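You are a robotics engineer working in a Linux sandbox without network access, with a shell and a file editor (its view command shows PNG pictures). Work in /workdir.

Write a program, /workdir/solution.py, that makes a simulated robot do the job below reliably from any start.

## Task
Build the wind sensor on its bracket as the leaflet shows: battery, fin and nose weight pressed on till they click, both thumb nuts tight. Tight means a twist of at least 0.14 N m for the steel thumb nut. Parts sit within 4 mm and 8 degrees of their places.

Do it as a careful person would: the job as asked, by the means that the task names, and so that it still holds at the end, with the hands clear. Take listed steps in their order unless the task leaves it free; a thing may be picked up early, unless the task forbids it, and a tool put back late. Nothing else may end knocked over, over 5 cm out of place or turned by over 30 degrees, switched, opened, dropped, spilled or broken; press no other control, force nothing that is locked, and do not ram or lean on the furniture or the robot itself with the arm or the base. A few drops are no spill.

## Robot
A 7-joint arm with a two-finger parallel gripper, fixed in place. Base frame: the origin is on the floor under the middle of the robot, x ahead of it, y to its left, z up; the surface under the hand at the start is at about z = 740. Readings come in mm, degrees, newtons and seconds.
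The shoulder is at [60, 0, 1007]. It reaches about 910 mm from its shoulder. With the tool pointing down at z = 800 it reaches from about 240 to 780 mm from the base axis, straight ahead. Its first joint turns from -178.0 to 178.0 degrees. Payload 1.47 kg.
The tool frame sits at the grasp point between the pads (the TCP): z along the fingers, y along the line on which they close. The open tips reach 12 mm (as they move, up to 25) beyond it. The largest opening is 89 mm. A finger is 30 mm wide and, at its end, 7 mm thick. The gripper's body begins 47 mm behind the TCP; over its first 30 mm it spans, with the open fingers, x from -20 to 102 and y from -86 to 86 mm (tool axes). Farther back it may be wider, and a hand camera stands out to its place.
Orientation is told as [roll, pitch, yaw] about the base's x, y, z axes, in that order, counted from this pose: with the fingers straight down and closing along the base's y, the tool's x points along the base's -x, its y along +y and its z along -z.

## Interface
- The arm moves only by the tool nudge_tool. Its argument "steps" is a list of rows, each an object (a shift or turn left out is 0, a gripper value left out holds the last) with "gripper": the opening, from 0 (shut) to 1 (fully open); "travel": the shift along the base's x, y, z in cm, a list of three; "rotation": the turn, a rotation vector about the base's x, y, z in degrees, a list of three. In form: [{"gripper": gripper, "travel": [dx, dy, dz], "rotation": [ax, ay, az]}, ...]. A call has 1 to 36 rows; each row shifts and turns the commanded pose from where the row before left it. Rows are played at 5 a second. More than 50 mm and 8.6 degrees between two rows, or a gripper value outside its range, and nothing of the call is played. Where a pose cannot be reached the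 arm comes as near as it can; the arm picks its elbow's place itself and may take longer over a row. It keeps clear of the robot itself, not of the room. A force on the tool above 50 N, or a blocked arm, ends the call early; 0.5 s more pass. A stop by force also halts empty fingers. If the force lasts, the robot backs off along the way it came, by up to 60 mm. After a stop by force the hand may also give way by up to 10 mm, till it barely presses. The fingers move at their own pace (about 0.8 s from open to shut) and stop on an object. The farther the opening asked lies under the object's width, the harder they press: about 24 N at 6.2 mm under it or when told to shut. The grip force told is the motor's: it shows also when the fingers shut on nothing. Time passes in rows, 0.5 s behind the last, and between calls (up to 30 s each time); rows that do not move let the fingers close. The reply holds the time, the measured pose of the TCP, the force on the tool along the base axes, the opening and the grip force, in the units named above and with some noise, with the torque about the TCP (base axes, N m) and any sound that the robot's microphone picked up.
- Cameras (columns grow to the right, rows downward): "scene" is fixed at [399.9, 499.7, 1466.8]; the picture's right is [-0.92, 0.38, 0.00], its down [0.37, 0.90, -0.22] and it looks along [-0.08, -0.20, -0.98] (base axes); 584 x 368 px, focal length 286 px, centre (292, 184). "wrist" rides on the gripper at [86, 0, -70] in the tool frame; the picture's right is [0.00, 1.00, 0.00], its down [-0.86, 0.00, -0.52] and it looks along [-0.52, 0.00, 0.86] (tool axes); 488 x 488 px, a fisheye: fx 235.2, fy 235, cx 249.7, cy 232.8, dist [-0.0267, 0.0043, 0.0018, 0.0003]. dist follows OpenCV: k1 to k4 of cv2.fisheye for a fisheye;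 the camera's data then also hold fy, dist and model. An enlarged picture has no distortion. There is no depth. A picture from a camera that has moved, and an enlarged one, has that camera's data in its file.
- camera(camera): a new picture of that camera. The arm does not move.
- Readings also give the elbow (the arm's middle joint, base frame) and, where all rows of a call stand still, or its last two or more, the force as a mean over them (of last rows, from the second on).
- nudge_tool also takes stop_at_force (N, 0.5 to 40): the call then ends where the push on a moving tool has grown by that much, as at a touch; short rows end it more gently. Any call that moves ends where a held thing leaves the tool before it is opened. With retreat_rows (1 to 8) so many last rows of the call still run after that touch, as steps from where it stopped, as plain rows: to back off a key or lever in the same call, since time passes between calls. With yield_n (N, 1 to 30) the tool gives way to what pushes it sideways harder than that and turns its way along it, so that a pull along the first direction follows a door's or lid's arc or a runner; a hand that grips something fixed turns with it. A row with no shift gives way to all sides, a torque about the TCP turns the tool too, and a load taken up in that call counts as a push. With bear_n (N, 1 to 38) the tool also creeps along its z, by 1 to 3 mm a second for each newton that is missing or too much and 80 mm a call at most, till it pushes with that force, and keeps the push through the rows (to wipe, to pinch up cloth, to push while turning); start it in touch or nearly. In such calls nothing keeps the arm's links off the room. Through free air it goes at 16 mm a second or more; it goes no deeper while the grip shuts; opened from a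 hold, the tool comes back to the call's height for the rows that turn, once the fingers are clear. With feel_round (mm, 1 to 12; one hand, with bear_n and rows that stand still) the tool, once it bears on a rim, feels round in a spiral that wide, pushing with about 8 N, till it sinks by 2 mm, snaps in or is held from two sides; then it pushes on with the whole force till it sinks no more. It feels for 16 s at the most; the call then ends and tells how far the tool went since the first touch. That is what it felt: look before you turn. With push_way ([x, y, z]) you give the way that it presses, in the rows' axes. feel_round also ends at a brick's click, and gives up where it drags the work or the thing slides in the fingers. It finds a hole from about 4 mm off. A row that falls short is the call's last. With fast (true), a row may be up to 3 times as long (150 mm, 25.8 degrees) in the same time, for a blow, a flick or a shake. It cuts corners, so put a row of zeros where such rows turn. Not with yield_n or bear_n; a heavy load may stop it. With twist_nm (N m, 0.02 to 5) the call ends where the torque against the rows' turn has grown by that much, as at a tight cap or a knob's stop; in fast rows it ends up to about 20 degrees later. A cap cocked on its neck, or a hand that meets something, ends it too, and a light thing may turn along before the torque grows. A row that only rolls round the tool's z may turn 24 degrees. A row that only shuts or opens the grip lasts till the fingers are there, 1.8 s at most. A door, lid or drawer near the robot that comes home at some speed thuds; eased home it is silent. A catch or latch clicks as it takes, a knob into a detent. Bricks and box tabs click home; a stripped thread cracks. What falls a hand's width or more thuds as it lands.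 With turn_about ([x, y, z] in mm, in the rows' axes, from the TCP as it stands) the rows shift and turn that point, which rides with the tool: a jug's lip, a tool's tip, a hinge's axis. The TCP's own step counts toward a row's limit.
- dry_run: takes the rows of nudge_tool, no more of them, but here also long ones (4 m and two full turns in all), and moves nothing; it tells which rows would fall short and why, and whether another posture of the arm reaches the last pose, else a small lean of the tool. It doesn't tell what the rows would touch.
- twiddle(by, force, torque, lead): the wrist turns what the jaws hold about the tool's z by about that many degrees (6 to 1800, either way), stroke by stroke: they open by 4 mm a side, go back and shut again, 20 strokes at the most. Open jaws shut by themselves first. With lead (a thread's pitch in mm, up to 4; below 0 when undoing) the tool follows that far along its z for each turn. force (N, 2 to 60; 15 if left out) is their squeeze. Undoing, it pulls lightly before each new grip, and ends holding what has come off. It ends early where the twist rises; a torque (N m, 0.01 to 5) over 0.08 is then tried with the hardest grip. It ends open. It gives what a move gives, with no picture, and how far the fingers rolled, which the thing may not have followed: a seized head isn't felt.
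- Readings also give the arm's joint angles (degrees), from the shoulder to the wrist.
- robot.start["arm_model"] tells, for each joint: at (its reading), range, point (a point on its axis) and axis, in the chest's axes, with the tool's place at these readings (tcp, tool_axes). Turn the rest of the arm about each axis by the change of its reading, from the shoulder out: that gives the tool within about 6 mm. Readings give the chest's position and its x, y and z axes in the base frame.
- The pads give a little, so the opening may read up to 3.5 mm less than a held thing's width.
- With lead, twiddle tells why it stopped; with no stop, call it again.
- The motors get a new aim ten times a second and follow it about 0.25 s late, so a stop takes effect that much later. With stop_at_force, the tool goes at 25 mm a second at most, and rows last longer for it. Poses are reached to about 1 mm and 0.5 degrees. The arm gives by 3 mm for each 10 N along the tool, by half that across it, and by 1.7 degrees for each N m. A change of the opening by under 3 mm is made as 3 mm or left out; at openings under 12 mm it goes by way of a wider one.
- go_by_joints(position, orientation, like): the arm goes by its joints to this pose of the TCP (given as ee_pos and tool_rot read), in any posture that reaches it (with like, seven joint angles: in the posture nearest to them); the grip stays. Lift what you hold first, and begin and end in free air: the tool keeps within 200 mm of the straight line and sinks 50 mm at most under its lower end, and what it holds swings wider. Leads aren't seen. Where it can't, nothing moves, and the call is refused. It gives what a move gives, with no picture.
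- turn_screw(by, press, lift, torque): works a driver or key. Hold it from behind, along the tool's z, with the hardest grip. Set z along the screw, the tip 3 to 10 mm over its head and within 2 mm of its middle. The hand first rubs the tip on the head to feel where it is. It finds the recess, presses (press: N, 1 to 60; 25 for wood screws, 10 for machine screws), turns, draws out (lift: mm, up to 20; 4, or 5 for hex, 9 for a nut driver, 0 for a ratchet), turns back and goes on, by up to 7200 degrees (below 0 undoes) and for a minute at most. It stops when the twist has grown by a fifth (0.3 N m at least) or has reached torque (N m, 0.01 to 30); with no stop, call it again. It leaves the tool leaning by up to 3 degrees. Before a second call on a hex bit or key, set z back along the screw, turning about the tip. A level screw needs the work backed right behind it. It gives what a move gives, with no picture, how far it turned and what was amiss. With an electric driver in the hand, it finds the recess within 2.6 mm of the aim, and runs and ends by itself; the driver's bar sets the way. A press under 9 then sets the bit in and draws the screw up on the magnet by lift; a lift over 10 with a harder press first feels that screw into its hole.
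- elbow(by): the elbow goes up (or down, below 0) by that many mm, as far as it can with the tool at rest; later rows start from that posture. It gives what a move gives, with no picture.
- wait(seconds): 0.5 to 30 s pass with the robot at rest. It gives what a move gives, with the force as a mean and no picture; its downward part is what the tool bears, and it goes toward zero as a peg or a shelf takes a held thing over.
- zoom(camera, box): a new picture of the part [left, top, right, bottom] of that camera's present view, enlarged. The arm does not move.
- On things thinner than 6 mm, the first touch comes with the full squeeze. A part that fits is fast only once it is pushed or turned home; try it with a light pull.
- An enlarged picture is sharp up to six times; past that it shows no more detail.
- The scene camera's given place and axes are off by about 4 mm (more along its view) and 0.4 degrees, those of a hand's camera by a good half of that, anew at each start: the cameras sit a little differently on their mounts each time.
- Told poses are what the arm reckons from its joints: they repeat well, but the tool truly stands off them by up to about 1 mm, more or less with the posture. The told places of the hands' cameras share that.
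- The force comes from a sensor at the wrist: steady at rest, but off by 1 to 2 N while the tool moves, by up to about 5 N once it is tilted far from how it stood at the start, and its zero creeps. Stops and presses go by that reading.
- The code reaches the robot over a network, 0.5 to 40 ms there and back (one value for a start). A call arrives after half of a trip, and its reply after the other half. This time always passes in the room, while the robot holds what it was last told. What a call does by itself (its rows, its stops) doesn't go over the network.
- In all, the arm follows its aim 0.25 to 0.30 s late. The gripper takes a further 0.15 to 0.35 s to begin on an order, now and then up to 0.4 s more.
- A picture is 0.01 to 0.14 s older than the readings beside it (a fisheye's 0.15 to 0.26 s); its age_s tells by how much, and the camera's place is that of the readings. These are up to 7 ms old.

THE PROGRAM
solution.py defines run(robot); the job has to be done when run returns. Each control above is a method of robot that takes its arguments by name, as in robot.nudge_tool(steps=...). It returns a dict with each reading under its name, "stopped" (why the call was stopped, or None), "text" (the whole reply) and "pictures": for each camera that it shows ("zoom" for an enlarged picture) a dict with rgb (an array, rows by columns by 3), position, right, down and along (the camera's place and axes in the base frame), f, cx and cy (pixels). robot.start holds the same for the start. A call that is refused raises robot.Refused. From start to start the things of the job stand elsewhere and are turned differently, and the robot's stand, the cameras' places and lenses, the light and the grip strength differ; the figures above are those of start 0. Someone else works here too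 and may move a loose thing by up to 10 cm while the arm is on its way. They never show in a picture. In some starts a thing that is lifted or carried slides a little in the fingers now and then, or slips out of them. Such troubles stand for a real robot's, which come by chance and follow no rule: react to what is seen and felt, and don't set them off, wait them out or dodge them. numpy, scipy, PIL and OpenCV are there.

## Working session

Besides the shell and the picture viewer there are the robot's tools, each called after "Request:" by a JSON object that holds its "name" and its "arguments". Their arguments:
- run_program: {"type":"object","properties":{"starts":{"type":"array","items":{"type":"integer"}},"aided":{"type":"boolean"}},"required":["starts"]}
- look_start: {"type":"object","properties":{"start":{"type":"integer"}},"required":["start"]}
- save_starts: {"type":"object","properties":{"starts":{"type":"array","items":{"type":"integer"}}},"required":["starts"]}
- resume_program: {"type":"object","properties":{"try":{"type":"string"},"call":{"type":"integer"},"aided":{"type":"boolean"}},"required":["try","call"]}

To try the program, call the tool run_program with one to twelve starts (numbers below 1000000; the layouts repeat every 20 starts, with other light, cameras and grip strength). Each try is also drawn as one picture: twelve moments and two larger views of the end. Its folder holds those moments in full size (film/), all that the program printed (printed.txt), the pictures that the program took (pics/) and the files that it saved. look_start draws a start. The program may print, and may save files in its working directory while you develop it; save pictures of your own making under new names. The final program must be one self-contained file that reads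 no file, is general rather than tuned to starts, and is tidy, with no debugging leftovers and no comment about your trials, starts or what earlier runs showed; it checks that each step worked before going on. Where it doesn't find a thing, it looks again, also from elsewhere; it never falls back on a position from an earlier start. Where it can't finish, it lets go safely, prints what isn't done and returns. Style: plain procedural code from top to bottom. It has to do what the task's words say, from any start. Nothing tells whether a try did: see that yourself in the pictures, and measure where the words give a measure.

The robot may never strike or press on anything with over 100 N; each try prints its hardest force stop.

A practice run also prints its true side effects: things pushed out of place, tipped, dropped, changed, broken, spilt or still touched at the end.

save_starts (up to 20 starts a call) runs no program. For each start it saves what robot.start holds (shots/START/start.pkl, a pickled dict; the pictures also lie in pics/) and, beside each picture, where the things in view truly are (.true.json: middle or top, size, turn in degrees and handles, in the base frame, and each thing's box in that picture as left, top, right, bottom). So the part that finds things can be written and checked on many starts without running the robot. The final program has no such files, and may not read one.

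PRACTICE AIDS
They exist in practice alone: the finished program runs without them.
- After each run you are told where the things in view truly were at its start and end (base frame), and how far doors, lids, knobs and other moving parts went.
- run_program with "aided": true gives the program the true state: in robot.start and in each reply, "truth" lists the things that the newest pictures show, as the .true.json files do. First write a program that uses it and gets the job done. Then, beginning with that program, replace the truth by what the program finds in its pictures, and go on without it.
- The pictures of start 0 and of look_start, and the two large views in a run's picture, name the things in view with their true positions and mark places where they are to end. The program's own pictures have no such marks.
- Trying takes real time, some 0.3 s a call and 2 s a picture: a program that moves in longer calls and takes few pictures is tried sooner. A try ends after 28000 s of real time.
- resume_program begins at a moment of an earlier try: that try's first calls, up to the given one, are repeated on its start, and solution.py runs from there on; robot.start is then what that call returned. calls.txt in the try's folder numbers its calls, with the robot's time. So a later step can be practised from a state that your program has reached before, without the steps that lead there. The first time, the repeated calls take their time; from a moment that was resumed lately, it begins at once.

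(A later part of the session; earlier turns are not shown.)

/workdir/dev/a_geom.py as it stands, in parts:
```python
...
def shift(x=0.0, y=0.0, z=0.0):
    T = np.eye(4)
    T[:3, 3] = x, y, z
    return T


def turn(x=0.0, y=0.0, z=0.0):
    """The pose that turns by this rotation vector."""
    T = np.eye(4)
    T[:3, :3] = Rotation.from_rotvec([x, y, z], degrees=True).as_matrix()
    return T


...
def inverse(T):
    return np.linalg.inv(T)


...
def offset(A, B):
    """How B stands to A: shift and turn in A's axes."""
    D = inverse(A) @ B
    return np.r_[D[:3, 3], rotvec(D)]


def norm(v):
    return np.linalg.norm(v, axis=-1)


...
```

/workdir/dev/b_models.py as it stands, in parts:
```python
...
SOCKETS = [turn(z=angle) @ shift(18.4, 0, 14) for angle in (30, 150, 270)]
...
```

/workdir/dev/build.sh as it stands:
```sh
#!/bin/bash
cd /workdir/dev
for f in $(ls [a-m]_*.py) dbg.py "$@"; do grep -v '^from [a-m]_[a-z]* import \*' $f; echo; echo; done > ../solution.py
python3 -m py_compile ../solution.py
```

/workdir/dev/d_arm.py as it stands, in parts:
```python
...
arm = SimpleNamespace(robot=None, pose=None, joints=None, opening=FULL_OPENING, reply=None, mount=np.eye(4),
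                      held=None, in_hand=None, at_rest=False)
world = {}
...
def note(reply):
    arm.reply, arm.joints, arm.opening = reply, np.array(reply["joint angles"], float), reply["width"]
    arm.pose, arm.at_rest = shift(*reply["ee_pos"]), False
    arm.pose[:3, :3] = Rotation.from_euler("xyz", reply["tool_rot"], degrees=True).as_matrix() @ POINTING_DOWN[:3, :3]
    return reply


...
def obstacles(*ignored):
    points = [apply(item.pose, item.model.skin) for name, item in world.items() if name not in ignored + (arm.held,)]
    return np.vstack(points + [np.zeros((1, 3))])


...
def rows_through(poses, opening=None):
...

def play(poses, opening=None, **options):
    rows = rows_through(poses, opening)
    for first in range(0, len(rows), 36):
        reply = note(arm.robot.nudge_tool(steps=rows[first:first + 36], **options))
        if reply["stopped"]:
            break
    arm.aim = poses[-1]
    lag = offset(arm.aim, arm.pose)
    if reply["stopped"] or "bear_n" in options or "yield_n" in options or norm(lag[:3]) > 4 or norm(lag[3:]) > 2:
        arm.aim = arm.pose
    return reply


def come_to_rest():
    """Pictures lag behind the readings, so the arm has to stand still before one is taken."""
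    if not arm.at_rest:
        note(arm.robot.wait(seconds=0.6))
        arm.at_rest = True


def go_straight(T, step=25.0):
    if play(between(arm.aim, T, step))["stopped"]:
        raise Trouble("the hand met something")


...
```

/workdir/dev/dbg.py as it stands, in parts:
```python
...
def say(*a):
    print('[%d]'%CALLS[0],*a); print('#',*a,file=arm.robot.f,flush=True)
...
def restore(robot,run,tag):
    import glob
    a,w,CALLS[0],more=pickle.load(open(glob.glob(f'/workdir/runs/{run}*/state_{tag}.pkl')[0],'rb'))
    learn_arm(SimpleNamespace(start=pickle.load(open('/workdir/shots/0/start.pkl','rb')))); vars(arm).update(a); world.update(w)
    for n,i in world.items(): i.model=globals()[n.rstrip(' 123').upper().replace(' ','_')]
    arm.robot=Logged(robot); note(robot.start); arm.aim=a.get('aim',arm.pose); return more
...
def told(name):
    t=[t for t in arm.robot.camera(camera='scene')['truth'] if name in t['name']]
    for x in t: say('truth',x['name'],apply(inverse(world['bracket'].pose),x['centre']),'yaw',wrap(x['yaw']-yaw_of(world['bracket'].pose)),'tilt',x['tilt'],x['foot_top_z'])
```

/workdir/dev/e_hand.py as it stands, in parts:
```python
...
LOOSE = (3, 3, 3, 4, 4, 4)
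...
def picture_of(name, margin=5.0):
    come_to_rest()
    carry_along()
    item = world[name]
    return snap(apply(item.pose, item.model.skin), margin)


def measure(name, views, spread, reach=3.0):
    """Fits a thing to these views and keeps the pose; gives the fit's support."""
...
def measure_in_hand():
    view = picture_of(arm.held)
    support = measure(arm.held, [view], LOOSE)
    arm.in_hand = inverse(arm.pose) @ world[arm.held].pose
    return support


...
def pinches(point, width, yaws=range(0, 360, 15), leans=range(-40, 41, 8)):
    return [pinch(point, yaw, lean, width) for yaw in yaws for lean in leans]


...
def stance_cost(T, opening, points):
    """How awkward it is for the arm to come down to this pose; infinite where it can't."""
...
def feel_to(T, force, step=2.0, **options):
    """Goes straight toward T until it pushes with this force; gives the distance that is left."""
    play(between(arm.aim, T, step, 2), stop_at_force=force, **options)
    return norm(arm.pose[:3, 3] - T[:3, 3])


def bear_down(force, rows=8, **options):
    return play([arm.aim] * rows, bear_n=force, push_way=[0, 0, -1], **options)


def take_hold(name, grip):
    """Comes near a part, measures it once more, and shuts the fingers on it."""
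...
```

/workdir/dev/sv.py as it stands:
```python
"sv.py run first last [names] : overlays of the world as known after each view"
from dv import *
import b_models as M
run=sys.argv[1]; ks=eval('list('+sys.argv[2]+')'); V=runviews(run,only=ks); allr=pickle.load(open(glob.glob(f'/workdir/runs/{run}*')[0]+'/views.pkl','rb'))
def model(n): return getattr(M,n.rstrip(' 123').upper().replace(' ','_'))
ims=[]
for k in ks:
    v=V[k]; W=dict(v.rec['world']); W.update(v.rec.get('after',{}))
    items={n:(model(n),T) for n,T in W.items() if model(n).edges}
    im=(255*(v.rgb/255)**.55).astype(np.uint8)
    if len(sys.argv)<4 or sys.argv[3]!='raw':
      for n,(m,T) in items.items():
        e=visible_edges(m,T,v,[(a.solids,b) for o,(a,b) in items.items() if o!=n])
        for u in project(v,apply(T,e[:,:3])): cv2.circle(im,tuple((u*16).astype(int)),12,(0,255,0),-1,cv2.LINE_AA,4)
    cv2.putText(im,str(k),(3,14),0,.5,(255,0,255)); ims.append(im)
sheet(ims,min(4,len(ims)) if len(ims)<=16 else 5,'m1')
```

Request:
{"name": "resume_program", "arguments": {"try": "012_start0", "call": 197, "aided": true}}

```text
start 0: the program crashed; ended at 322 s after 54 calls; force stops 0; side effects: none; picture: runs/014_start0/film.png
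truly, at the start (base frame, mm): bearing middle [510.0, 454.0, 751.0], turned 117.0 degrees; bearing middle [226.0, 513.0, 751.0], turned 125.0 degrees; rotor hub middle [455.0, 277.0, 754.0], turned -60.0 degrees; wind cup middle [151.0, 577.0, 748.0], turned 162.0 degrees; wind cup middle [407.0, 495.0, 748.0], turned 66.0 degrees; wind cup middle [621.0, 453.0, 748.0], turned -95.0 degrees; vane arm middle [658.0, 277.0, 754.0], turned -69.0 degrees; tail fin middle [776.0, 158.0, 787.0], turned -53.0 degrees; nose weight middle [857.0, 192.0, 751.0], turned 146.0 degrees; sensor battery middle [540.0, 229.0, 756.0], turned 139.0 degrees; steel thumb nut middle [287.0, 284.0, 748.0], turned -112.0 degrees; steel thumb nut middle [340.0, 366.0, 748.0], turned 37.0 degrees; cup stand middle [289.0, 571.0, 752.0], turned -45.0 degrees
truly, at the end (base frame, mm): bearing middle [616.0, 262.0, 831.0], turned 86.0 degrees; rotor hub middle [446.0, 432.0, 822.0], turned -45.0 degrees; wind cup middle [498.0, 424.0, 826.0], turned -15.0 degrees; wind cup middle [394.0, 364.0, 748.0], turned 159.0 degrees; wind cup middle [621.0, 453.0, 748.0], turned -95.0 degrees; vane arm middle [658.0, 277.0, 754.0], turned -69.0 degrees; tail fin middle [776.0, 158.0, 787.0], turned -53.0 degrees; nose weight middle [857.0, 192.0, 751.0], turned 146.0 degrees; sensor battery middle [530.0, 347.0, 798.0], turned -45.0 degrees; steel thumb nut middle [287.0, 284.0, 748.0], turned -112.0 degrees; steel thumb nut middle [340.0, 366.0, 748.0], turned 37.0 degrees; cup stand middle [289.0, 571.0, 752.0], turned -45.0 degrees; leaflet middle [709.0, 602.0, 873.0], turned -40.0 degrees; fin stand middle [772.0, 163.0, 748.0], turned -53.0 degrees
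[197] 2.4903519918579198 45 2 1.0 [array([  80.05,   49.63,    0.  ,  101.44,  -73.11,   99.67, -117.48])] 3.286141872406006
[203] measure cup 1 [0] [-1.23 -1.59 -0.75  0.38 -1.58  2.29] support 0.93
[207] pressed [-0.01 -0.47  0.91 -0.    0.   -0.  ]
[208] [0.3, -0.9, 6.1] [-0.12, 0.04, 0.0]
[212] measure hub [1] [-0.96 -0.26  0.02 -0.21  0.42  0.04] support 0.95
[212] checkpoint t1
[218] measure cup 2 [2] [-0.14  0.71  1.08  0.19 -0.09 -0.92] support 0.96
[224] measure cup 2 [3] [-4.09  1.08  0.05 -0.57  0.09  1.14] support 0.96
[224] in hand [-4.15  0.95 -0.05 -0.46 -0.12  1.02]
[228] measure cup 2 [4] [-0.26  0.07 -0.05 -0.09 -0.06 -0.04] support 0.91
[229] measure hub [5] [ 0.28 -0.17 -0.91  0.18 -0.03 -0.11] support 1.00
[232] measure cup 2 [6] [-0.17  0.03  0.03  0.    0.01  0.09] support 0.91
[232] [-0.42  0.1  12.84 -0.22 -0.24  0.09]
[232] checkpoint h1
[233] [-0.9   0.03  9.48  0.36  0.32  0.08] [-0.9, -3.0, 3.2] [0.12, -0.06, 0.45]
[234] [-0.76  0.31  9.27  0.34  0.42  0.08] [-0.5, -2.5, 3.9] [0.12, -0.12, 0.49]
[235] [-0.69  0.39  9.34  0.43  0.44  0.08] [-0.8, -2.4, 3.9] [0.13, -0.11, 0.47]
[237] measure cup 2 [7] [-0.29  0.06  0.06 -0.06  0.06  0.13] support 0.92
[237] [-0.91  0.51  9.31  0.38  0.5   0.21]
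[241] measure cup 2 [8] [ 0.36  0.58  1.41 -0.98  6.13  4.43] support 0.24
[241] [-0.54  1.09 10.72 -0.59  6.61  4.66]
[242] truth wind cup [-76.8   32.07  85.7 ] yaw 29.5 tilt 4 [803.0, 849.0]
[242] truth wind cup [-108.92  -83.62    7.7 ] yaw -156.5 tilt 90 [730.0, 767.0]
[242] truth wind cup [ -9.39 138.96   7.7 ] yaw -50.5 tilt 90 [730.0, 767.0]
[242] truth cup stand [-328.9    -9.58   11.7 ] yaw -0.5 tilt 0 [740.0, 763.0]
[242] checkpoint c1
[242] 1.7953943271437909 105 1 1.0 [array([ 79.52,  61.31,   0.  ,  78.41, -62.87, 111.22,  55.07])] 0.9813523292541504
[248] measure cup 2 [9] [ 0.06 -0.45 -0.18  0.08 -1.2   6.68] support 0.42
Traceback (most recent call last):
  File "solution.py", line 968, in run
    turn_hub(best.by); checkpoint('t%d'%k)
    ~~~~~~~~^^^^^^^^^
  File "solution.py", line 950, in turn_hub
    g=best[1]; take_hold(name,g)
               ~~~~~~~~~^^^^^^^^
  File "solution.py", line 869, in take_hold
    raise Trouble(f"the fingers missed the {name}")
<run_path>.Trouble: the fingers missed the cup 2
```

```bash
cd /workdir/dev; cat > e6.py <<'E'
def run(robot):
    restore(robot,'014','h1'); hub=world['hub']; seat=hub.pose@SOCKETS[2]; rel=lambda:offset(seat,arm.pose@arm.in_hand)
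    def F(): return np.array(arm.reply['wrist_force'])@seat[:3,:3]
    for m in ('plain','spiral','round'):
      for off in ((0,0),(.8,0),(-.8,0),(0,.8),(0,-.8)):
        go_straight(seat@shift(*off,12)@inverse(arm.in_hand),3); come_to_rest(); f0=F(); r0=rel()
        if m=='plain': bear_down(4,8)
        if m=='spiral':
            k=np.arange(1,29); r=1.3*np.sin(np.pi*k/28)**.7; r[-1]=0; a=k*np.pi/4
            play([shift(x,y)@arm.aim for x,y in zip(r*np.cos(a),r*np.sin(a))],bear_n=4,push_way=[0,0,-1])
        if m=='round': bear_down(5,6,feel_round=2)
        say(m,off,r0[:3],'->',rel(),F()-f0,arm.reply['time_s'])
        go_straight(shift(z=12-rel()[2])@arm.aim,3)
        measure_in_hand()
E
./build.sh e6.py
```

```text
(no output)
```

Request:
{"name": "resume_program", "arguments": {"try": "014_start0", "call": 232, "aided": true}}

```text
start 0: the program ran to its end; ended at 436 s after 90 calls; force stops 0; side effects: wind cup is still touched; picture: runs/015_start0/film.png
truly, at the start (base frame, mm): bearing middle [510.0, 454.0, 751.0], turned 117.0 degrees; bearing middle [226.0, 513.0, 751.0], turned 125.0 degrees; rotor hub middle [455.0, 277.0, 754.0], turned -60.0 degrees; wind cup middle [151.0, 577.0, 748.0], turned 162.0 degrees; wind cup middle [407.0, 495.0, 748.0], turned 66.0 degrees; wind cup middle [621.0, 453.0, 748.0], turned -95.0 degrees; vane arm middle [658.0, 277.0, 754.0], turned -69.0 degrees; tail fin middle [776.0, 158.0, 787.0], turned -53.0 degrees; nose weight middle [857.0, 192.0, 751.0], turned 146.0 degrees; sensor battery middle [540.0, 229.0, 756.0], turned 139.0 degrees; steel thumb nut middle [287.0, 284.0, 748.0], turned -112.0 degrees; steel thumb nut middle [340.0, 366.0, 748.0], turned 37.0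 degrees; cup stand middle [289.0, 571.0, 752.0], turned -45.0 degrees
truly, at the end (base frame, mm): bearing middle [446.0, 432.0, 797.0], turned 134.0 degrees; bearing middle [616.0, 262.0, 831.0], turned 86.0 degrees; rotor hub middle [445.0, 431.0, 843.0], turned -45.0 degrees; wind cup middle [496.0, 422.0, 851.0], turned -15.0 degrees; wind cup middle [411.0, 390.0, 843.0], turned -135.0 degrees; wind cup middle [621.0, 453.0, 748.0], turned -95.0 degrees; vane arm middle [658.0, 277.0, 754.0], turned -69.0 degrees; tail fin middle [776.0, 158.0, 787.0], turned -53.0 degrees; nose weight middle [857.0, 192.0, 751.0], turned 146.0 degrees; sensor battery middle [530.0, 347.0, 798.0], turned -45.0 degrees; steel thumb nut middle [287.0, 284.0, 748.0], turned -112.0 degrees; steel thumb nut middle [340.0, 366.0, 748.0], turned 37.0 degrees; cup stand middle [289.0, 571.0, 752.0], turned -45.0 degrees; leaflet middle [709.0, 602.0, 873.0], turned -40.0 degrees
.22  0.06 -0.29] [ 0.63 -0.07  3.3 ] 308.6
[244] measure cup 2 [1] [-0.03 -0.06 -0.01 -0.09 -0.01  0.06] support 0.94
[247] plain (-0.8, 0) [-0.54 -0.36  9.53] -> [-0.85 -0.5   8.94  0.21 -0.32  0.29] [ 0.28 -0.    2.4 ] 314.6
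[250] measure cup 2 [2] [-0.22  0.03 -0.03 -0.04  0.    0.1 ] support 0.95
[253] plain (0, 0.8) [ 1.18  0.83 10.11] -> [ 0.55  1.28  9.01 -0.08  0.23 -0.22] [ 1.04 -0.5   4.2 ] 320.7
[256] measure cup 2 [3] [ 0.32 -0.19 -0.03 -0.08 -0.04 -0.01] support 0.94
[259] plain (0, -0.8) [ 0.24 -0.66 10.67] -> [-0.16 -0.85  9.   -0.05 -0.19  0.27] [ 0.84 -0.15  3.  ] 326.7
[262] measure cup 2 [4] [-0.28  0.17  0.14  0.05  0.14  0.  ] support 0.94
[265] spiral (0, 0) [-0.11  0.14 10.14] -> [-0.28 -0.    9.25  0.11  0.29 -0.22] [ 0.34 -0.21  3.6 ] 336.7
[268] measure cup 2 [5] [-0.18  0.05  0.31 -0.07  0.34  0.03] support 0.94
[271] spiral (0.8, 0) [ 1.98 -0.32  9.92] -> [ 0.89  0.04  9.23 -0.01 -0.32 -0.2 ] [-0.43  0.29  2.  ] 346.7
[274] measure cup 2 [6] [ 0.19 -0.15 -0.08 -0.08 -0.08  0.04] support 0.94
[277] spiral (-0.8, 0) [-0.39 -0.35 10.14] -> [-1.05 -0.41  9.16  0.02 -0.06  0.34] [ 0.06 -0.07  3.3 ] 356.7
[280] measure cup 2 [7] [ 0.22  0.33  0.13 -0.18  0.15 -0.5 ] support 0.94
[283] spiral (0, 0.8) [1.22 0.67 9.99] -> [ 0.35  1.1   9.1  -0.05  0.44 -0.15] [ 1.33 -0.22  5.1 ] 366.6
[286] measure cup 2 [8] [-0.4  -0.96  0.21 -0.01  0.29  1.21] support 0.93
[289] spiral (0, -0.8) [ 0.2  -0.96 10.16] -> [ 0.24 -0.89  8.87 -0.1  -0.22  0.05] [-0.57  0.01  3.  ] 376.6
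[292] measure cup 2 [9] [ 0.6   0.58 -0.05 -0.3  -0.01 -1.07] support 0.94
[295] round (0, 0) [-0.02 -0.01  9.78] -> [-3.2   0.63 -3.62  1.32  2.85  0.07] [-0.07  0.36  1.  ] 391.4
[298] measure cup 2 [10] [ 2.04 -0.75  2.99 -0.85  3.03 -1.66] support 0.83
[301] round (0.8, 0) [ 0.8 -0.2 12.2] -> [-0.45 -0.6  -2.46  1.08  2.89  0.1 ] [-0.07  0.36  0.9 ] 400.3
[304] measure cup 2 [11] [-0.7   0.67  1.61 -1.06  2.01 -1.09] support 0.83
[307] round (-0.8, 0) [-0.91  0.17 12.29] -> [-0.93  1.74 -7.43  1.19  2.22 -2.16] [3.75 0.46 1.21] 416.6
[310] measure cup 2 [12] [-2.69 -0.11  1.42 -3.83  2.07  1.34] support 0.64
[313] round (0, 0.8) [-2.74  0.29 12.58] -> [-2.13  0.17  1.34  0.46  1.39 -0.25] [ 3.67 -0.18  1.21] 426.7
[316] measure cup 2 [13] [-0.06  0.64 -0.12 -1.52  0.16 -1.63] support 0.54
[319] round (0, -0.8) [-1.59  0.21 12.01] -> [-2.26 -1.09 11.09  0.39  2.58  0.89] [ 6.35 -1.2   0.32] 434.4
[322] measure cup 2 [14] [ 0.74  1.54 -3.06 -0.67 -3.55 -1.87] support 0.76
```

```bash
cd /workdir; head -8 runs/015*/printed.txt; grep -v zoom runs/015*/log.txt | cut -c1-330 | head -22; cd dev; python3 sv.py 014 'range(4,8)'
```

```text
[235] plain (0, 0) [-0.4  -0.48 11.68] -> [-0.14  0.08  9.1   0.22  0.49  0.08] [ 0.9  -0.22  4.2 ] 302.6
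[238] measure cup 2 [0] [ 0.05 -0.41  0.32 -5.71  0.75 -1.97] support 0.94
[241] plain (0.8, 0) [ 0.62  0.1  10.25] -> [ 0.34  0.21  9.36 -0.22  0.06 -0.29] [ 0.63 -0.07  3.3 ] 308.6
[244] measure cup 2 [1] [-0.03 -0.06 -0.01 -0.09 -0.01  0.06] support 0.94
[247] plain (-0.8, 0) [-0.54 -0.36  9.53] -> [-0.85 -0.5   8.94  0.21 -0.32  0.29] [ 0.28 -0.    2.4 ] 314.6
[250] measure cup 2 [2] [-0.22  0.03 -0.03 -0.04  0.    0.1 ] support 0.95
[253] plain (0, 0.8) [ 1.18  0.83 10.11] -> [ 0.55  1.28  9.01 -0.08  0.23 -0.22] [ 1.04 -0.5   4.2 ] 320.7
[256] measure cup 2 [3] [ 0.32 -0.19 -0.03 -0.08 -0.04 -0.01] support 0.94
233 nudge_tool {'steps': (1, [-0.22, -0.02, -1.02], [-0.0, 0.01, -0.09])} t 299.3 real 0 [372.3, 391.9, 839.6] [-90.7, 0.0, 59.7] [-0.9, -3.0, 0.4] [0.03, 0.07, 0.46] 38.1 24.2 [79.3, 48.5, 1.6, 101.5, -72.8, 101.7, -118.1] {} 
234 wait {'seconds': 0.6} t 300.4 real 1 [372.3, 392.0, 839.8] [-90.6, 0.0, 59.7] [-0.9, -3.1, 0.5] [0.05, 0.08, 0.47] 38.1 23.6 [79.3, 48.5, 1.6, 101.5, -72.8, 101.7, -118.1] {'mean force': [-0.91, -3.05, 0.49]} 
235 nudge_tool {'steps': (8, [0.0, 0.0, 0.0], [0.0, 0.0, 0.0]), 'bear_n': 4, 'push_way': [0, 0, -1]} t 302.6 real 4 [372.4, 391.5, 836.4] [-91.0, -0.6, 59.6] [-1.7, -3.6, 4.7] [0.12, -0.13, 0.45] 37.5 24.0 [79.4, 49.3, 1.4, 101.1, -72.7, 101.9, -117.2] {'mean force': [-1.16, -3.03, 2.89]} 
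# plain (0, 0) [-0.4  -0.48 11.68] -> [-0.14  0.08  9.1   0.22  0.49  0.08] [ 0.9  -0.22  4.2 ] 302.6
236 nudge_tool {'steps': (1, [0.0, 0.0, 2.9], [0.0, 0.0, 0.0])} t 303.3 real 5 [372.4, 391.1, 837.2] [-90.6, -0.1, 59.6] [-0.8, -2.8, 0.8] [0.05, 0.05, 0.42] 38.1 23.9 [79.2, 48.8, 1.6, 101.4, -72.7, 101.7, -117.8] {} 
237 wait {'seconds': 0.6} t 304.4 real 6 [372.5, 391.3, 837.6] [-90.6, -0.1, 59.6] [-1.0, -2.9, 0.6] [0.04, 0.04, 0.44] 38.1 24.1 [79.2, 48.8, 1.6, 101.3, -72.7, 101.7, -117.8] {'mean force': [-0.89, -2.68, 0.65]} 
# measure cup 2 [0] [ 0.05 -0.41  0.32 -5.71  0.75 -1.97] support 0.94
239 nudge_tool {'steps': (1, [0.26, -2.37, -1.18], [-4.74, -3.06, 1.85])} t 305.3 real 8 [372.9, 389.0, 837.3] [-95.6, 2.2, 61.2] [-0.7, -2.8, 0.6] [0.0, 0.1, 0.41] 38.1 23.6 [80.8, 51.0, 0.4, 101.8, -75.1, 104.1, -118.5] {} 
240 wait {'seconds': 0.6} t 306.4 real 9 [372.8, 389.4, 836.9] [-95.6, 2.3, 61.2] [-0.7, -2.8, 0.5] [0.0, 0.09, 0.42] 38.1 23.9 [80.8, 51.1, 0.4, 101.7, -75.0, 104.1, -118.5] {'mean force': [-0.71, -2.78, 0.49]} 
241 nudge_tool {'steps': (8, [0.0, 0.0, 0.0], [0.0, 0.0, 0.0]), 'bear_n': 4, 'push_way': [0, 0, -1]} t 308.6 real 11 [373.0, 389.6, 835.5] [-95.8, 1.9, 61.1] [-1.2, -3.2, 3.8] [0.08, -0.08, 0.41] 37.5 24.1 [80.8, 51.7, 0.3, 101.2, -75.0, 104.3, -118.1] {'mean force': [-1.26, -3.16, 3.31]} 
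# plain (0.8, 0) [ 0.62  0.1  10.25] -> [ 0.34  0.21  9.36 -0.22  0.06 -0.29] [ 0.63 -0.07  3.3 ] 308.6
242 nudge_tool {'steps': (1, [0.0, 0.0, 2.64], [-0.0, -0.0, 0.0])} t 309.3 real 12 [373.0, 389.7, 836.2] [-95.9, 2.3, 61.1] [-0.7, -2.7, 1.0] [0.03, 0.09, 0.42] 38.1 23.6 [80.8, 51.5, 0.3, 101.4, -75.1, 104.4, -118.5] {} 
243 wait {'seconds': 0.6} t 310.4 real 13 [373.0, 389.6, 836.2] [-95.9, 2.3, 61.1] [-0.9, -2.6, 0.9] [0.02, 0.08, 0.41] 38.1 24.0 [80.8, 51.5, 0.3, 101.4, -75.1, 104.4, -118.5] {'mean force': [-0.83, -2.76, 0.96]} 
# measure cup 2 [1] [-0.03 -0.06 -0.01 -0.09 -0.01  0.06] support 0.94
245 nudge_tool {'steps': (1, [0.76, 0.67, -0.05], [-0.25, -0.19, 0.23])} t 311.3 real 15 [373.0, 389.5, 836.3] [-96.0, 2.8, 61.6] [-1.0, -3.1, 0.8] [-0.01, 0.05, 0.45] 38.1 24.2 [80.9, 51.3, 0.3, 102.0, -75.5, 104.2, -118.7] {} 
246 wait {'seconds': 0.6} t 312.4 real 17 [373.5, 390.1, 836.3] [-96.0, 2.7, 61.6] [-1.1, -2.9, 1.0] [0.01, 0.07, 0.46] 38.1 24.2 [80.9, 51.3, 0.3, 101.8, -75.6, 104.1, -118.8] {'mean force': [-1.12, -2.92, 1.02]} 
247 nudge_tool {'steps': (8, [0.0, 0.0, 0.0], [0.0, 0.0, 0.0]), 'bear_n': 4, 'push_way': [0, 0, -1]} t 314.6 real 19 [373.6, 390.4, 835.3] [-96.2, 2.4, 61.6] [-1.3, -3.1, 3.4] [0.07, -0.06, 0.43] 37.5 23.7 [80.9, 51.7, 0.3, 101.5, -75.6, 104.3, -118.5] {'mean force': [-1.43, -3.2, 3.15]} 
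# plain (-0.8, 0) [-0.54 -0.36  9.53] -> [-0.85 -0.5   8.94  0.21 -0.32  0.29] [ 0.28 -0.    2.4 ] 314.6
248 nudge_tool {'steps': (2, [0.0, -0.0, 3.06], [-0.0, 0.0, 0.0])} t 315.5 real 20 [373.6, 390.5, 836.4] [-96.2, 2.5, 61.6] [-0.9, -2.9, 0.3] [-0.01, 0.07, 0.45] 38.1 24.0 [80.9, 51.5, 0.3, 101.6, -75.6, 104.3, -118.5] {} 
249 wait {'seconds': 0.6} t 316.6 real 21 [373.7, 390.5, 836.6] [-96.2, 2.4, 61.6] [-0.9, -2.9, 0.4] [-0.01, 0.08, 0.45] 38.1 24.1 [80.9, 51.5, 0.3, 101.6, -75.6, 104.3, -118.5] {'mean force': [-0.93, -2.92, 0.39]} 
# measure cup 2 [2] [-0.22  0.03 -0.03 -0.04  0.    0.1 ] support 0.95
251 nudge_tool {'steps': (1, [-0.05, -1.29, -0.25], [0.35, -0.1, -0.38])} t 317.4 real 23 [372.7, 388.1, 836.4] [-96.2, 2.5, 61.1] [-0.8, -2.9, 0.5] [-0.01, 0.09, 0.42] 38.1 23.7 [80.9, 51.5, 0.3, 101.6, -75.1, 104.5, -118.5] {} 
```

View /workdir/pics/m1.png

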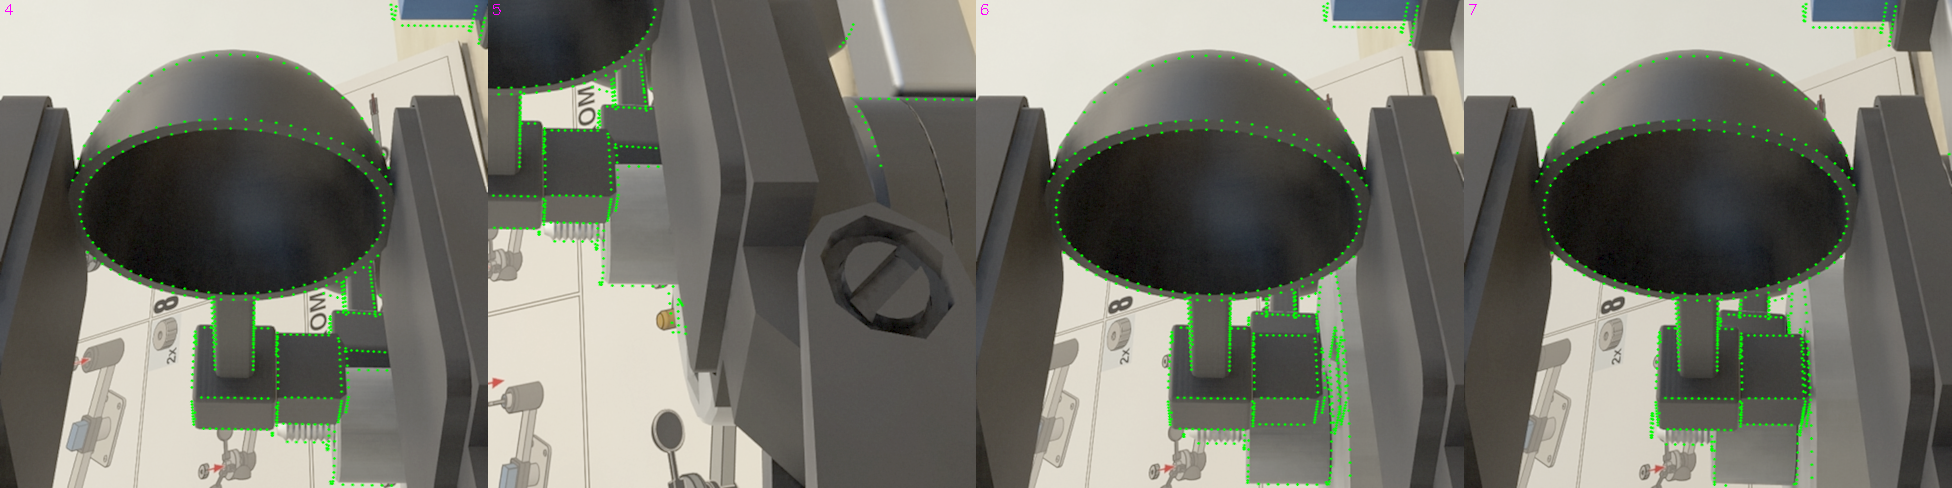

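```bash
cd /workdir/dev; python3 - <<'E'
s=open('d_arm.py').read()
a=s.index('def play'); b=s.index('def come_to_rest')
s=s[:a]+'''def play(poses, opening=None, **options):
    """Moves through the poses. Rows add to the commanded pose, which a push leaves unknown till the next free move."""
    rows = rows_through(poses, opening)
    for first in range(0, len(rows), 36):
        reply = note(arm.robot.nudge_tool(steps=rows[first:first + 36], **options))
        if reply["stopped"]:
            break
    pushed = bool(reply["stopped"]) or "bear_n" in options or "yield_n" in options
    lag = offset(poses[-1], arm.pose)
    arm.aim = arm.pose if pushed or arm.pushed or norm(lag[:3]) > 4 or norm(lag[3:]) > 2 else poses[-1]
    arm.pushed = pushed or (arm.pushed and opening is not None)
    return reply


'''+s[b:]
s=s.replace("at_rest=False)","at_rest=False, pushed=False)")
open('d_arm.py','w').write(s)
E
cat > e6.py <<'E'
def run(robot):
    restore(robot,'014','h1'); hub=world['hub']; seat=hub.pose@SOCKETS[2]; rel=lambda:offset(seat,arm.pose@arm.in_hand)
    def F(): return np.array(arm.reply['wrist_force'])@seat[:3,:3]
    go_straight(shift(z=60)@arm.aim); v1=picture_of('hub'); go_straight(shift(z=-30)@arm.aim); v2=picture_of('hub'); measure_in_hand()
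    for off in [(x,0) for x in (5,3,2,1,0,-.5,-1,-1.5,-2)]+[(-1,y) for y in (-2,-1,1,2)]:
        go_straight(seat@shift(*off,13)@inverse(arm.in_hand),6); come_to_rest(); f0=F(); r0=rel()
        feel_to(shift(z=-8)@arm.aim,1.5,.4); r1=rel(); come_to_rest()
        say(off,r0[:3],'->',r1[:3],rel()[:3],F()-f0,arm.reply['stopped'])
        if off[1]==0 and off[0] in (5,0,-1): picture_of('hub'); measure_in_hand()
        go_straight(shift(z=14-rel()[2])@arm.aim,3)
    measure_in_hand()
E
./build.sh e6.py
```

```text
(no output)
```

Request:
{"name": "resume_program", "arguments": {"try": "014_start0", "call": 232, "aided": true}}

```text
start 0: the program crashed; ended at 312 s after 15 calls; force stops 0; side effects: wind cup is still touched; picture: runs/016_start0/film.png
truly, at the start (base frame, mm): bearing middle [510.0, 454.0, 751.0], turned 117.0 degrees; bearing middle [226.0, 513.0, 751.0], turned 125.0 degrees; rotor hub middle [455.0, 277.0, 754.0], turned -60.0 degrees; wind cup middle [151.0, 577.0, 748.0], turned 162.0 degrees; wind cup middle [407.0, 495.0, 748.0], turned 66.0 degrees; wind cup middle [621.0, 453.0, 748.0], turned -95.0 degrees; vane arm middle [658.0, 277.0, 754.0], turned -69.0 degrees; tail fin middle [776.0, 158.0, 787.0], turned -53.0 degrees; nose weight middle [857.0, 192.0, 751.0], turned 146.0 degrees; sensor battery middle [540.0, 229.0, 756.0], turned 139.0 degrees; steel thumb nut middle [287.0, 284.0, 748.0], turned -112.0 degrees; steel thumb nut middle [340.0, 366.0, 748.0], turned 37.0 degrees; cup stand middle [289.0, 571.0, 752.0], turned -45.0 degrees
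truly, at the end (base frame, mm): bearing middle [616.0, 262.0, 831.0], turned 86.0 degrees; rotor hub middle [445.0, 432.0, 822.0], turned -45.0 degrees; wind cup middle [497.0, 423.0, 827.0], turned -15.0 degrees; wind cup middle [407.0, 387.0, 843.0], turned -135.0 degrees; wind cup middle [621.0, 453.0, 748.0], turned -95.0 degrees; vane arm middle [658.0, 277.0, 754.0], turned -69.0 degrees; tail fin middle [776.0, 158.0, 787.0], turned -53.0 degrees; nose weight middle [857.0, 192.0, 751.0], turned 146.0 degrees; sensor battery middle [530.0, 347.0, 798.0], turned -45.0 degrees; steel thumb nut middle [287.0, 284.0, 748.0], turned -112.0 degrees; steel thumb nut middle [340.0, 366.0, 748.0], turned 37.0 degrees; cup stand middle [289.0, 571.0, 752.0], turned -45.0 degrees; leaflet middle [709.0, 602.0, 873.0], turned -40.0 degrees
[239] measure cup 2 [2] [-0.2  -0.15  0.55 -5.68  1.04 -2.07] support 0.93
[243] (5, 0) [ 5.11  0.14 12.93] -> [ 4.97  0.14 10.02] [4.98 0.14 9.93] [-0.14  0.14  0.7 ] None
[245] measure cup 2 [4] [ 0.41 -1.18  0.02 -9.6   0.59 -1.68] support 0.93
Traceback (most recent call last):
  File "solution.py", line 941, in run
    go_straight(seat@shift(*off,13)@inverse(arm.in_hand),6); come_to_rest(); f0=F(); r0=rel()
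    ~~~~~~~~~~~^^^^^^^^^^^^^^^^^^^^^^^^^^^^^^^^^^^^^^^^^^^^
  File "solution.py", line 595, in go_straight
    raise Trouble("the hand met something")
<run_path>.Trouble: the hand met something
```

```bash
cd /workdir; grep -v zoom runs/016*/log.txt | cut -c1-330 | head -32; cd dev; python3 sv.py 016 'range(0,5)'
```

```text
233 nudge_tool {'steps': (3, [0.0, 0.0, 60.0], [0.0, 0.0, 0.0])} t 299.7 real 1 [372.4, 391.3, 901.0] [-90.6, 0.1, 59.7] [-0.8, -3.0, 0.1] [0.02, 0.03, 0.43] 38.1 23.7 [79.3, 39.7, 1.9, 105.4, -73.5, 103.3, -122.9] {} 
234 wait {'seconds': 0.6} t 300.8 real 3 [372.5, 391.7, 901.0] [-90.6, 0.0, 59.7] [-0.7, -2.7, 0.2] [0.02, 0.04, 0.39] 38.1 24.2 [79.3, 39.8, 1.8, 105.3, -73.5, 103.3, -122.9] {'mean force': [-0.72, -2.76, 0.32]} 
236 nudge_tool {'steps': (2, [0.0, 0.0, -30.0], [0.0, 0.0, 0.0])} t 301.8 real 5 [372.4, 391.8, 871.0] [-90.6, -0.1, 59.7] [-1.2, -3.0, 0.5] [0.04, 0.08, 0.47] 38.1 24.7 [79.1, 44.0, 1.9, 103.6, -73.2, 102.6, -120.3] {} 
237 wait {'seconds': 0.6} t 302.9 real 7 [372.3, 391.5, 871.0] [-90.6, 0.0, 59.7] [-1.0, -3.1, 0.4] [0.03, 0.07, 0.47] 38.1 24.0 [79.1, 43.9, 1.9, 103.7, -73.2, 102.6, -120.4] {'mean force': [-1.11, -3.06, 0.46]} 
# measure cup 2 [2] [-0.2  -0.15  0.55 -5.68  1.04 -2.07] support 0.93
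240 nudge_tool {'steps': (6, [-3.04, -5.57, -31.74], [-4.72, -3.33, 1.97])} t 304.8 real 11 [369.2, 385.5, 839.2] [-96.1, 2.2, 61.4] [-0.9, -2.9, 0.2] [-0.02, 0.06, 0.43] 38.1 24.0 [80.8, 50.5, 0.9, 102.9, -75.2, 104.8, -117.8] {} 
241 wait {'seconds': 0.6} t 305.9 real 13 [369.4, 385.9, 838.8] [-96.1, 2.1, 61.4] [-1.1, -2.9, 0.5] [0.0, 0.09, 0.46] 38.1 24.1 [80.8, 50.6, 0.9, 102.8, -75.2, 104.7, -117.8] {'mean force': [-1.07, -2.88, 0.39]} 
242 nudge_tool {'steps': (20, [0.0, -0.0, -8.0], [-0.0, -0.0, -0.0]), 'stop_at_force': 1.5} t 308.7 real 18 [369.5, 386.0, 835.8] [-96.1, 2.0, 61.4] [-0.8, -2.9, 1.5] [0.03, 0.05, 0.45] 36.7 23.9 [80.8, 51.1, 0.9, 102.5, -75.2, 104.7, -117.5] {'stopped': 'stopped in row 12: the force on the tool changed by as much as was ask'} 
243 wait {'seconds': 0.6} t 309.8 real 20 [369.5, 386.0, 835.8] [-96.1, 2.1, 61.4] [-0.9, -2.9, 1.2] [0.02, 0.05, 0.44] 36.7 24.0 [80.7, 51.1, 0.9, 102.5, -75.2, 104.7, -117.5] {'mean force': [-0.92, -2.79, 1.3]} 
# (5, 0) [ 5.11  0.14 12.93] -> [ 4.97  0.14 10.02] [4.98 0.14 9.93] [-0.14  0.14  0.7 ] None
# measure cup 2 [4] [ 0.41 -1.18  0.02 -9.6   0.59 -1.68] support 0.93
246 nudge_tool {'steps': (2, [0.0, 0.0, 4.05], [0.0, 0.0, -0.0])} t 310.9 real 24 [369.3, 386.1, 839.7] [-96.0, 2.1, 61.4] [-0.9, -2.9, 0.5] [0.0, 0.09, 0.44] 36.7 24.3 [80.7, 50.5, 0.9, 102.9, -75.2, 104.7, -117.8] {} 
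247 nudge_tool {'steps': (2, [3.18, -0.47, -3.3], [-7.27, -6.26, 1.7])} t 312.1 real 26 [372.7, 386.5, 838.7] [-103.6, 5.0, 62.5] [-1.0, -3.1, 0.5] [-0.06, 0.11, 0.45] 36.7 23.9 [82.7, 55.1, -1.3, 101.5, -78.2, 108.8, -119.0] {'the wrist leant on something, up to 19 N': '', 'stops so far': 1, 'stopped': 'stopped in row 2: the ar
```

View /workdir/pics/m1.png

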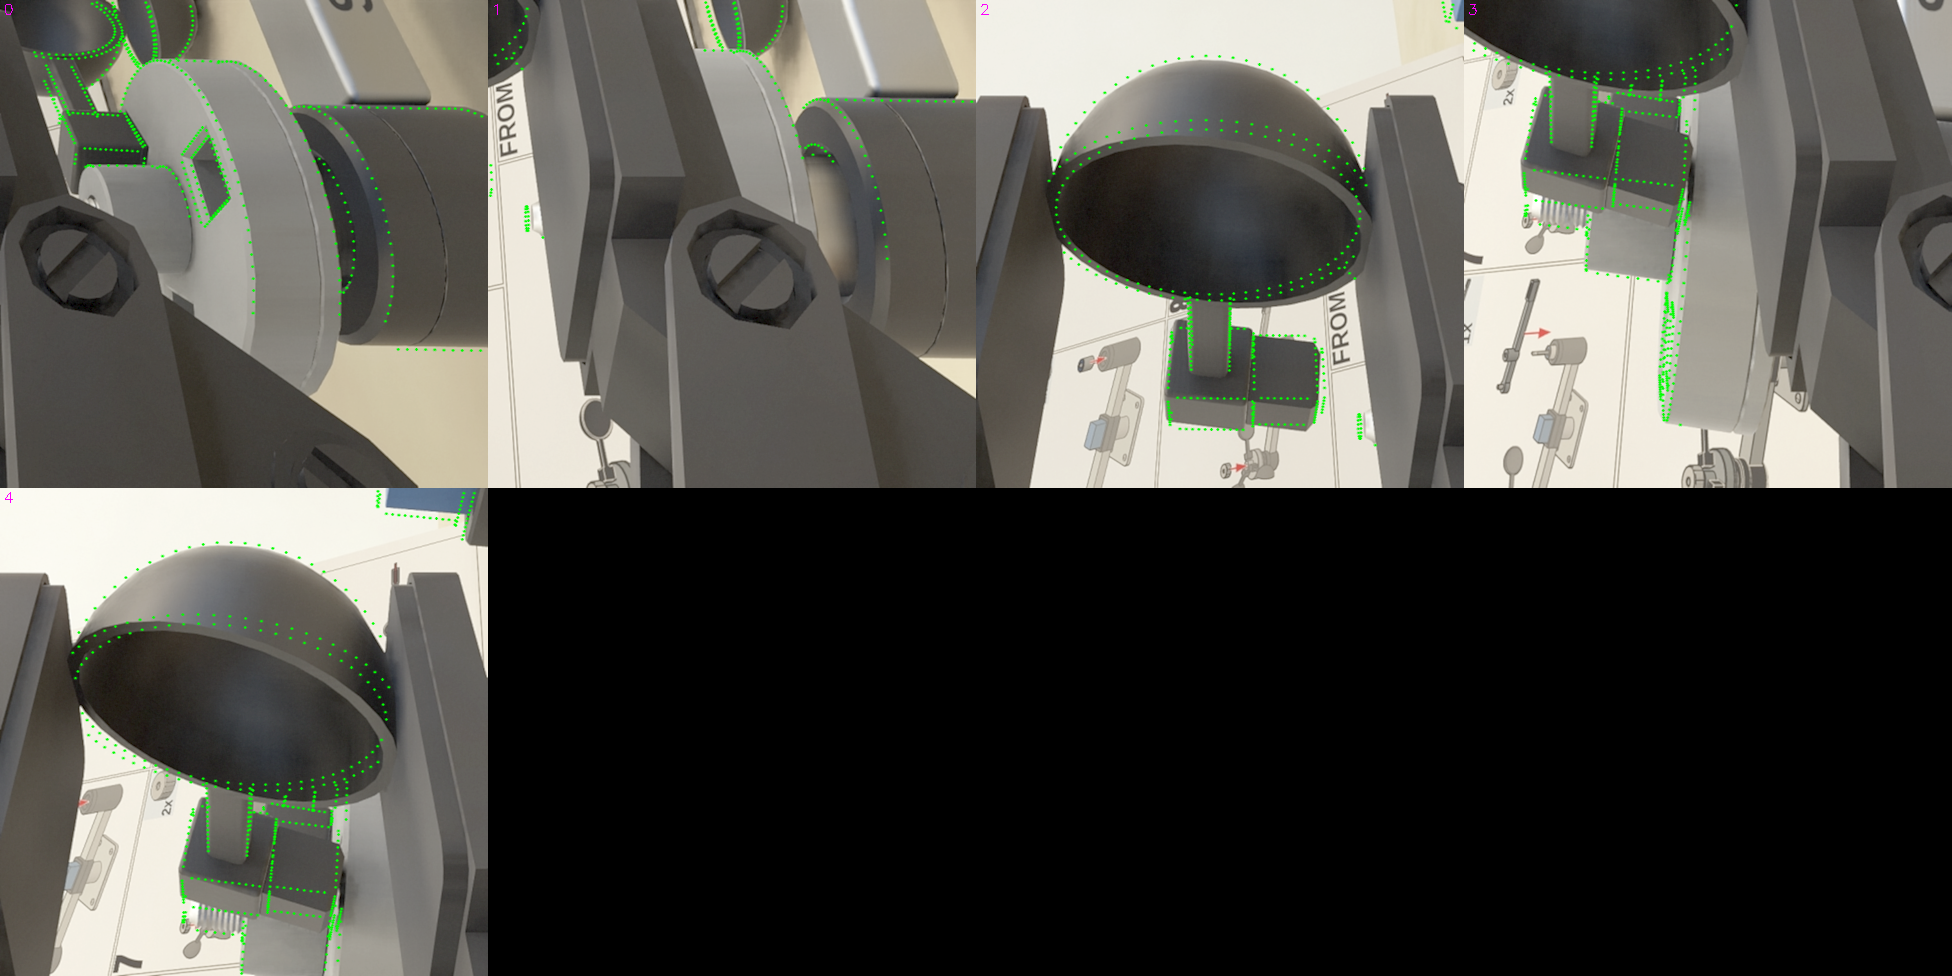

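```bash
cd /workdir/dev; cat > e6.py <<'E'
def run(robot):
    restore(robot,'012','c0'); hub=world['hub']; name='cup 1'
    g=min(pinches((9,0,3),11.2,(0,180),(0,)),key=lambda g:stance_cost(world[name].pose@g.tool,24,obstacles(name)))
    take_hold(name,g); bear_down(5,5); go_straight(shift(z=.6)@arm.aim); come_to_rest()
    measure('hub',[picture_of('hub')],(1.5,1.5,1.5,.5,.5,4)); measure(name,[picture_of(name)],LOOSE)
    arm.held,arm.in_hand=name,inverse(arm.pose)@world[name].pose
    seat=hub.pose@SOCKETS[0]; rel=lambda:offset(seat,arm.pose@arm.in_hand); say('seated',rel())
    def F(): return np.array(arm.reply['wrist_force'])@seat[:3,:3]
    go_straight(shift(z=15)@arm.aim,1); say(F()); measure_in_hand(); measure('hub',[picture_of('hub')],(1.5,1.5,1.5,.5,.5,4)); told('hub')
    for off,yaw in [((x,0),0) for x in (0,.5,1,1.5,2,3,-.5,-1,-1.5)]+[((0,y),0) for y in (.5,1,1.5,2)]+[((0,0),a) for a in (2,4,-2,-4)]:
        seat=hub.pose@SOCKETS[0]
        go_straight(seat@shift(*off,13)@turn(z=yaw)@inverse(arm.in_hand),6); come_to_rest(); f0=F(); r0=rel()
        feel_to(shift(z=-7)@arm.aim,3,.7); come_to_rest()
        say(off,yaw,r0,'->',rel()[:3],F()-f0,bool(arm.reply['stopped']))
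        go_straight(shift(z=15-rel()[2])@arm.aim,3)
        if off[1] or yaw: measure('hub',[picture_of('hub')],(1.5,1.5,1.5,.5,.5,4))
    measure_in_hand()
E
./build.sh e6.py
```

```text
(no output)
```

Request:
{"name": "resume_program", "arguments": {"try": "012_start0", "call": 197, "aided": true}}

```text
start 0: the program ran to its end; ended at 397 s after 121 calls; force stops 0; side effects: wind cup is still touched; picture: runs/017_start0/film.png
truly, at the start (base frame, mm): bearing middle [510.0, 454.0, 751.0], turned 117.0 degrees; bearing middle [226.0, 513.0, 751.0], turned 125.0 degrees; rotor hub middle [455.0, 277.0, 754.0], turned -60.0 degrees; wind cup middle [151.0, 577.0, 748.0], turned 162.0 degrees; wind cup middle [407.0, 495.0, 748.0], turned 66.0 degrees; wind cup middle [621.0, 453.0, 748.0], turned -95.0 degrees; vane arm middle [658.0, 277.0, 754.0], turned -69.0 degrees; tail fin middle [776.0, 158.0, 787.0], turned -53.0 degrees; nose weight middle [857.0, 192.0, 751.0], turned 146.0 degrees; sensor battery middle [540.0, 229.0, 756.0], turned 139.0 degrees; steel thumb nut middle [287.0, 284.0, 748.0], turned -112.0 degrees; steel thumb nut middle [340.0, 366.0, 748.0], turned 37.0 degrees; cup stand middle [289.0, 571.0, 752.0], turned -45.0 degrees
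truly, at the end (base frame, mm): bearing middle [616.0, 262.0, 831.0], turned 86.0 degrees; rotor hub middle [445.0, 432.0, 822.0], turned -88.0 degrees; wind cup middle [475.0, 391.0, 843.0], turned -62.0 degrees; wind cup middle [407.0, 495.0, 748.0], turned 66.0 degrees; wind cup middle [621.0, 453.0, 748.0], turned -95.0 degrees; vane arm middle [658.0, 277.0, 754.0], turned -69.0 degrees; tail fin middle [776.0, 158.0, 787.0], turned -53.0 degrees; nose weight middle [857.0, 192.0, 751.0], turned 146.0 degrees; sensor battery middle [530.0, 347.0, 798.0], turned -45.0 degrees; steel thumb nut middle [287.0, 284.0, 748.0], turned -112.0 degrees; steel thumb nut middle [340.0, 366.0, 748.0], turned 37.0 degrees; cup stand middle [289.0, 571.0, 752.0], turned -45.0 degrees; leaflet middle [709.0, 602.0, 873.0], turned -40.0 degrees; fin stand middle [772.0, 163.0, 748.0], turned -53.0 degrees
[-0.52 -0.33 -0.37 -0.12 -0.06 -0.45] support 0.96
[216] truth rotor hub [-120.21    0.62   81.7 ] yaw -45.5 tilt 0 [808.0, 836.0]
[220] (0, 0) 0 [-0.73 -0.28 10.83 -0.07  0.1   0.16] -> [-0.35 -0.05  8.13] [ 0.34 -0.2   0.3 ] False
[225] (0.5, 0) 0 [ 0.44 -0.05 13.03 -0.07  0.1   0.16] -> [0.32 0.48 7.63] [ 0.25 -0.15  2.5 ] False
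[230] (1, 0) 0 [ 1.21  0.07 14.13 -0.07  0.1   0.16] -> [1.13 0.47 7.43] [ 0.19 -0.46  0.6 ] False
[235] (1.5, 0) 0 [ 1.09  0.26 14.53 -0.07  0.1   0.16] -> [ 1.56 -0.37  7.53] [ 0.1   0.17 -0.  ] False
[240] (2, 0) 0 [ 1.85  0.74 13.93 -0.07  0.1   0.16] -> [2.41 0.28 7.83] [ 0.09 -0.05  0.2 ] False
[245] (3, 0) 0 [ 2.27  0.49 15.03 -0.07  0.1   0.16] -> [2.99 0.36 8.54] [-0.24 -0.21  0.2 ] False
[250] (-0.5, 0) 0 [ 0.09  0.24 15.73 -0.07  0.1  -0.34] -> [-0.63 -0.04  8.73] [0.48 0.42 1.5 ] False
[255] (-1, 0) 0 [-0.32  0.13 15.33 -0.07  0.1  -0.34] -> [-0.63  0.55  8.92] [ 0.14  0.03 -0.2 ] False
[260] (-1.5, 0) 0 [-1.23 -0.02 15.32 -0.07  0.1  -0.34] -> [-1.64  0.22  9.42] [0.15 0.26 1.  ] False
[265] (0, 0.5) 0 [ 0.4   0.75 15.73 -0.07  0.1  -0.34] -> [0.43 0.96 9.43] [-0.07  0.27 -0.2 ] False
[268] measure hub [5] [ 0.07 -0.27 -0.11 -0.08  0.   -0.71] support 0.96
[272] (0, 1) 0 [ 0.38  1.22 16.36  0.    0.05 -0.13] -> [0.35 1.71 9.45] [0.14 0.04 0.1 ] False
[275] measure hub [6] [ 0.03  0.18 -0.1  -0.01 -0.01 -0.03] support 0.97
[279] (0, 1.5) 0 [-0.18  1.92 16.75  0.01  0.05 -0.1 ] -> [-0.16  1.92 10.65] [-0.   0.   0.1] False
[282] measure hub [7] [-0.03 -0.1   0.02 -0.01  0.    0.02] support 0.96
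[286] (0, 2) 0 [ 0.21  1.69 13.34  0.02  0.05 -0.12] -> [-0.11  2.11  8.84] [-0.29 -0.3   0.1 ] False
[289] measure hub [8] [ 0.13  0.32  0.07 -0.03 -0.02  1.69] support 0.96
[293] (0, 0) 2 [-0.01  0.32 12.87  0.04  0.05  2.  ] -> [0.09 0.26 8.07] [0.55 0.13 0.4 ] False
[296] measure hub [9] [-0.04 -0.23  0.08  0.   -0.02  1.72] support 0.96
[300] (0, 0) 4 [ 0.08 -0.48 13.39  0.03  0.07  4.08] -> [0.51 0.25 7.87] [1.94 0.03 0.81] False
[303] measure hub [10] [ 0.02 -0.11 -0.01 -0.01  0.    0.65] support 0.95
[307] (0, 0) -2 [-0.04 -0.42 12.68 -0.05 -0.03 -1.77] -> [ 0.2  -0.09  8.18] [ 0.64  0.05 -0.1 ] False
[310] measure hub [11] [ 0.09  0.09 -0.24 -0.    0.02 -1.65] support 0.95
[314] (0, 0) -4 [ 0.51  1.2  13.73 -0.04 -0.05 -4.02] -> [0.5  0.48 8.04] [ 0.08 -0.41  2.5 ] False
[317] measure hub [12] [-0.18  0.26  0.16  0.03 -0.02  0.25] support 0.95
[318] measure cup 1 [13] [-0.38  0.34  0.47 -0.73  0.33 -0.56] support 0.94
```

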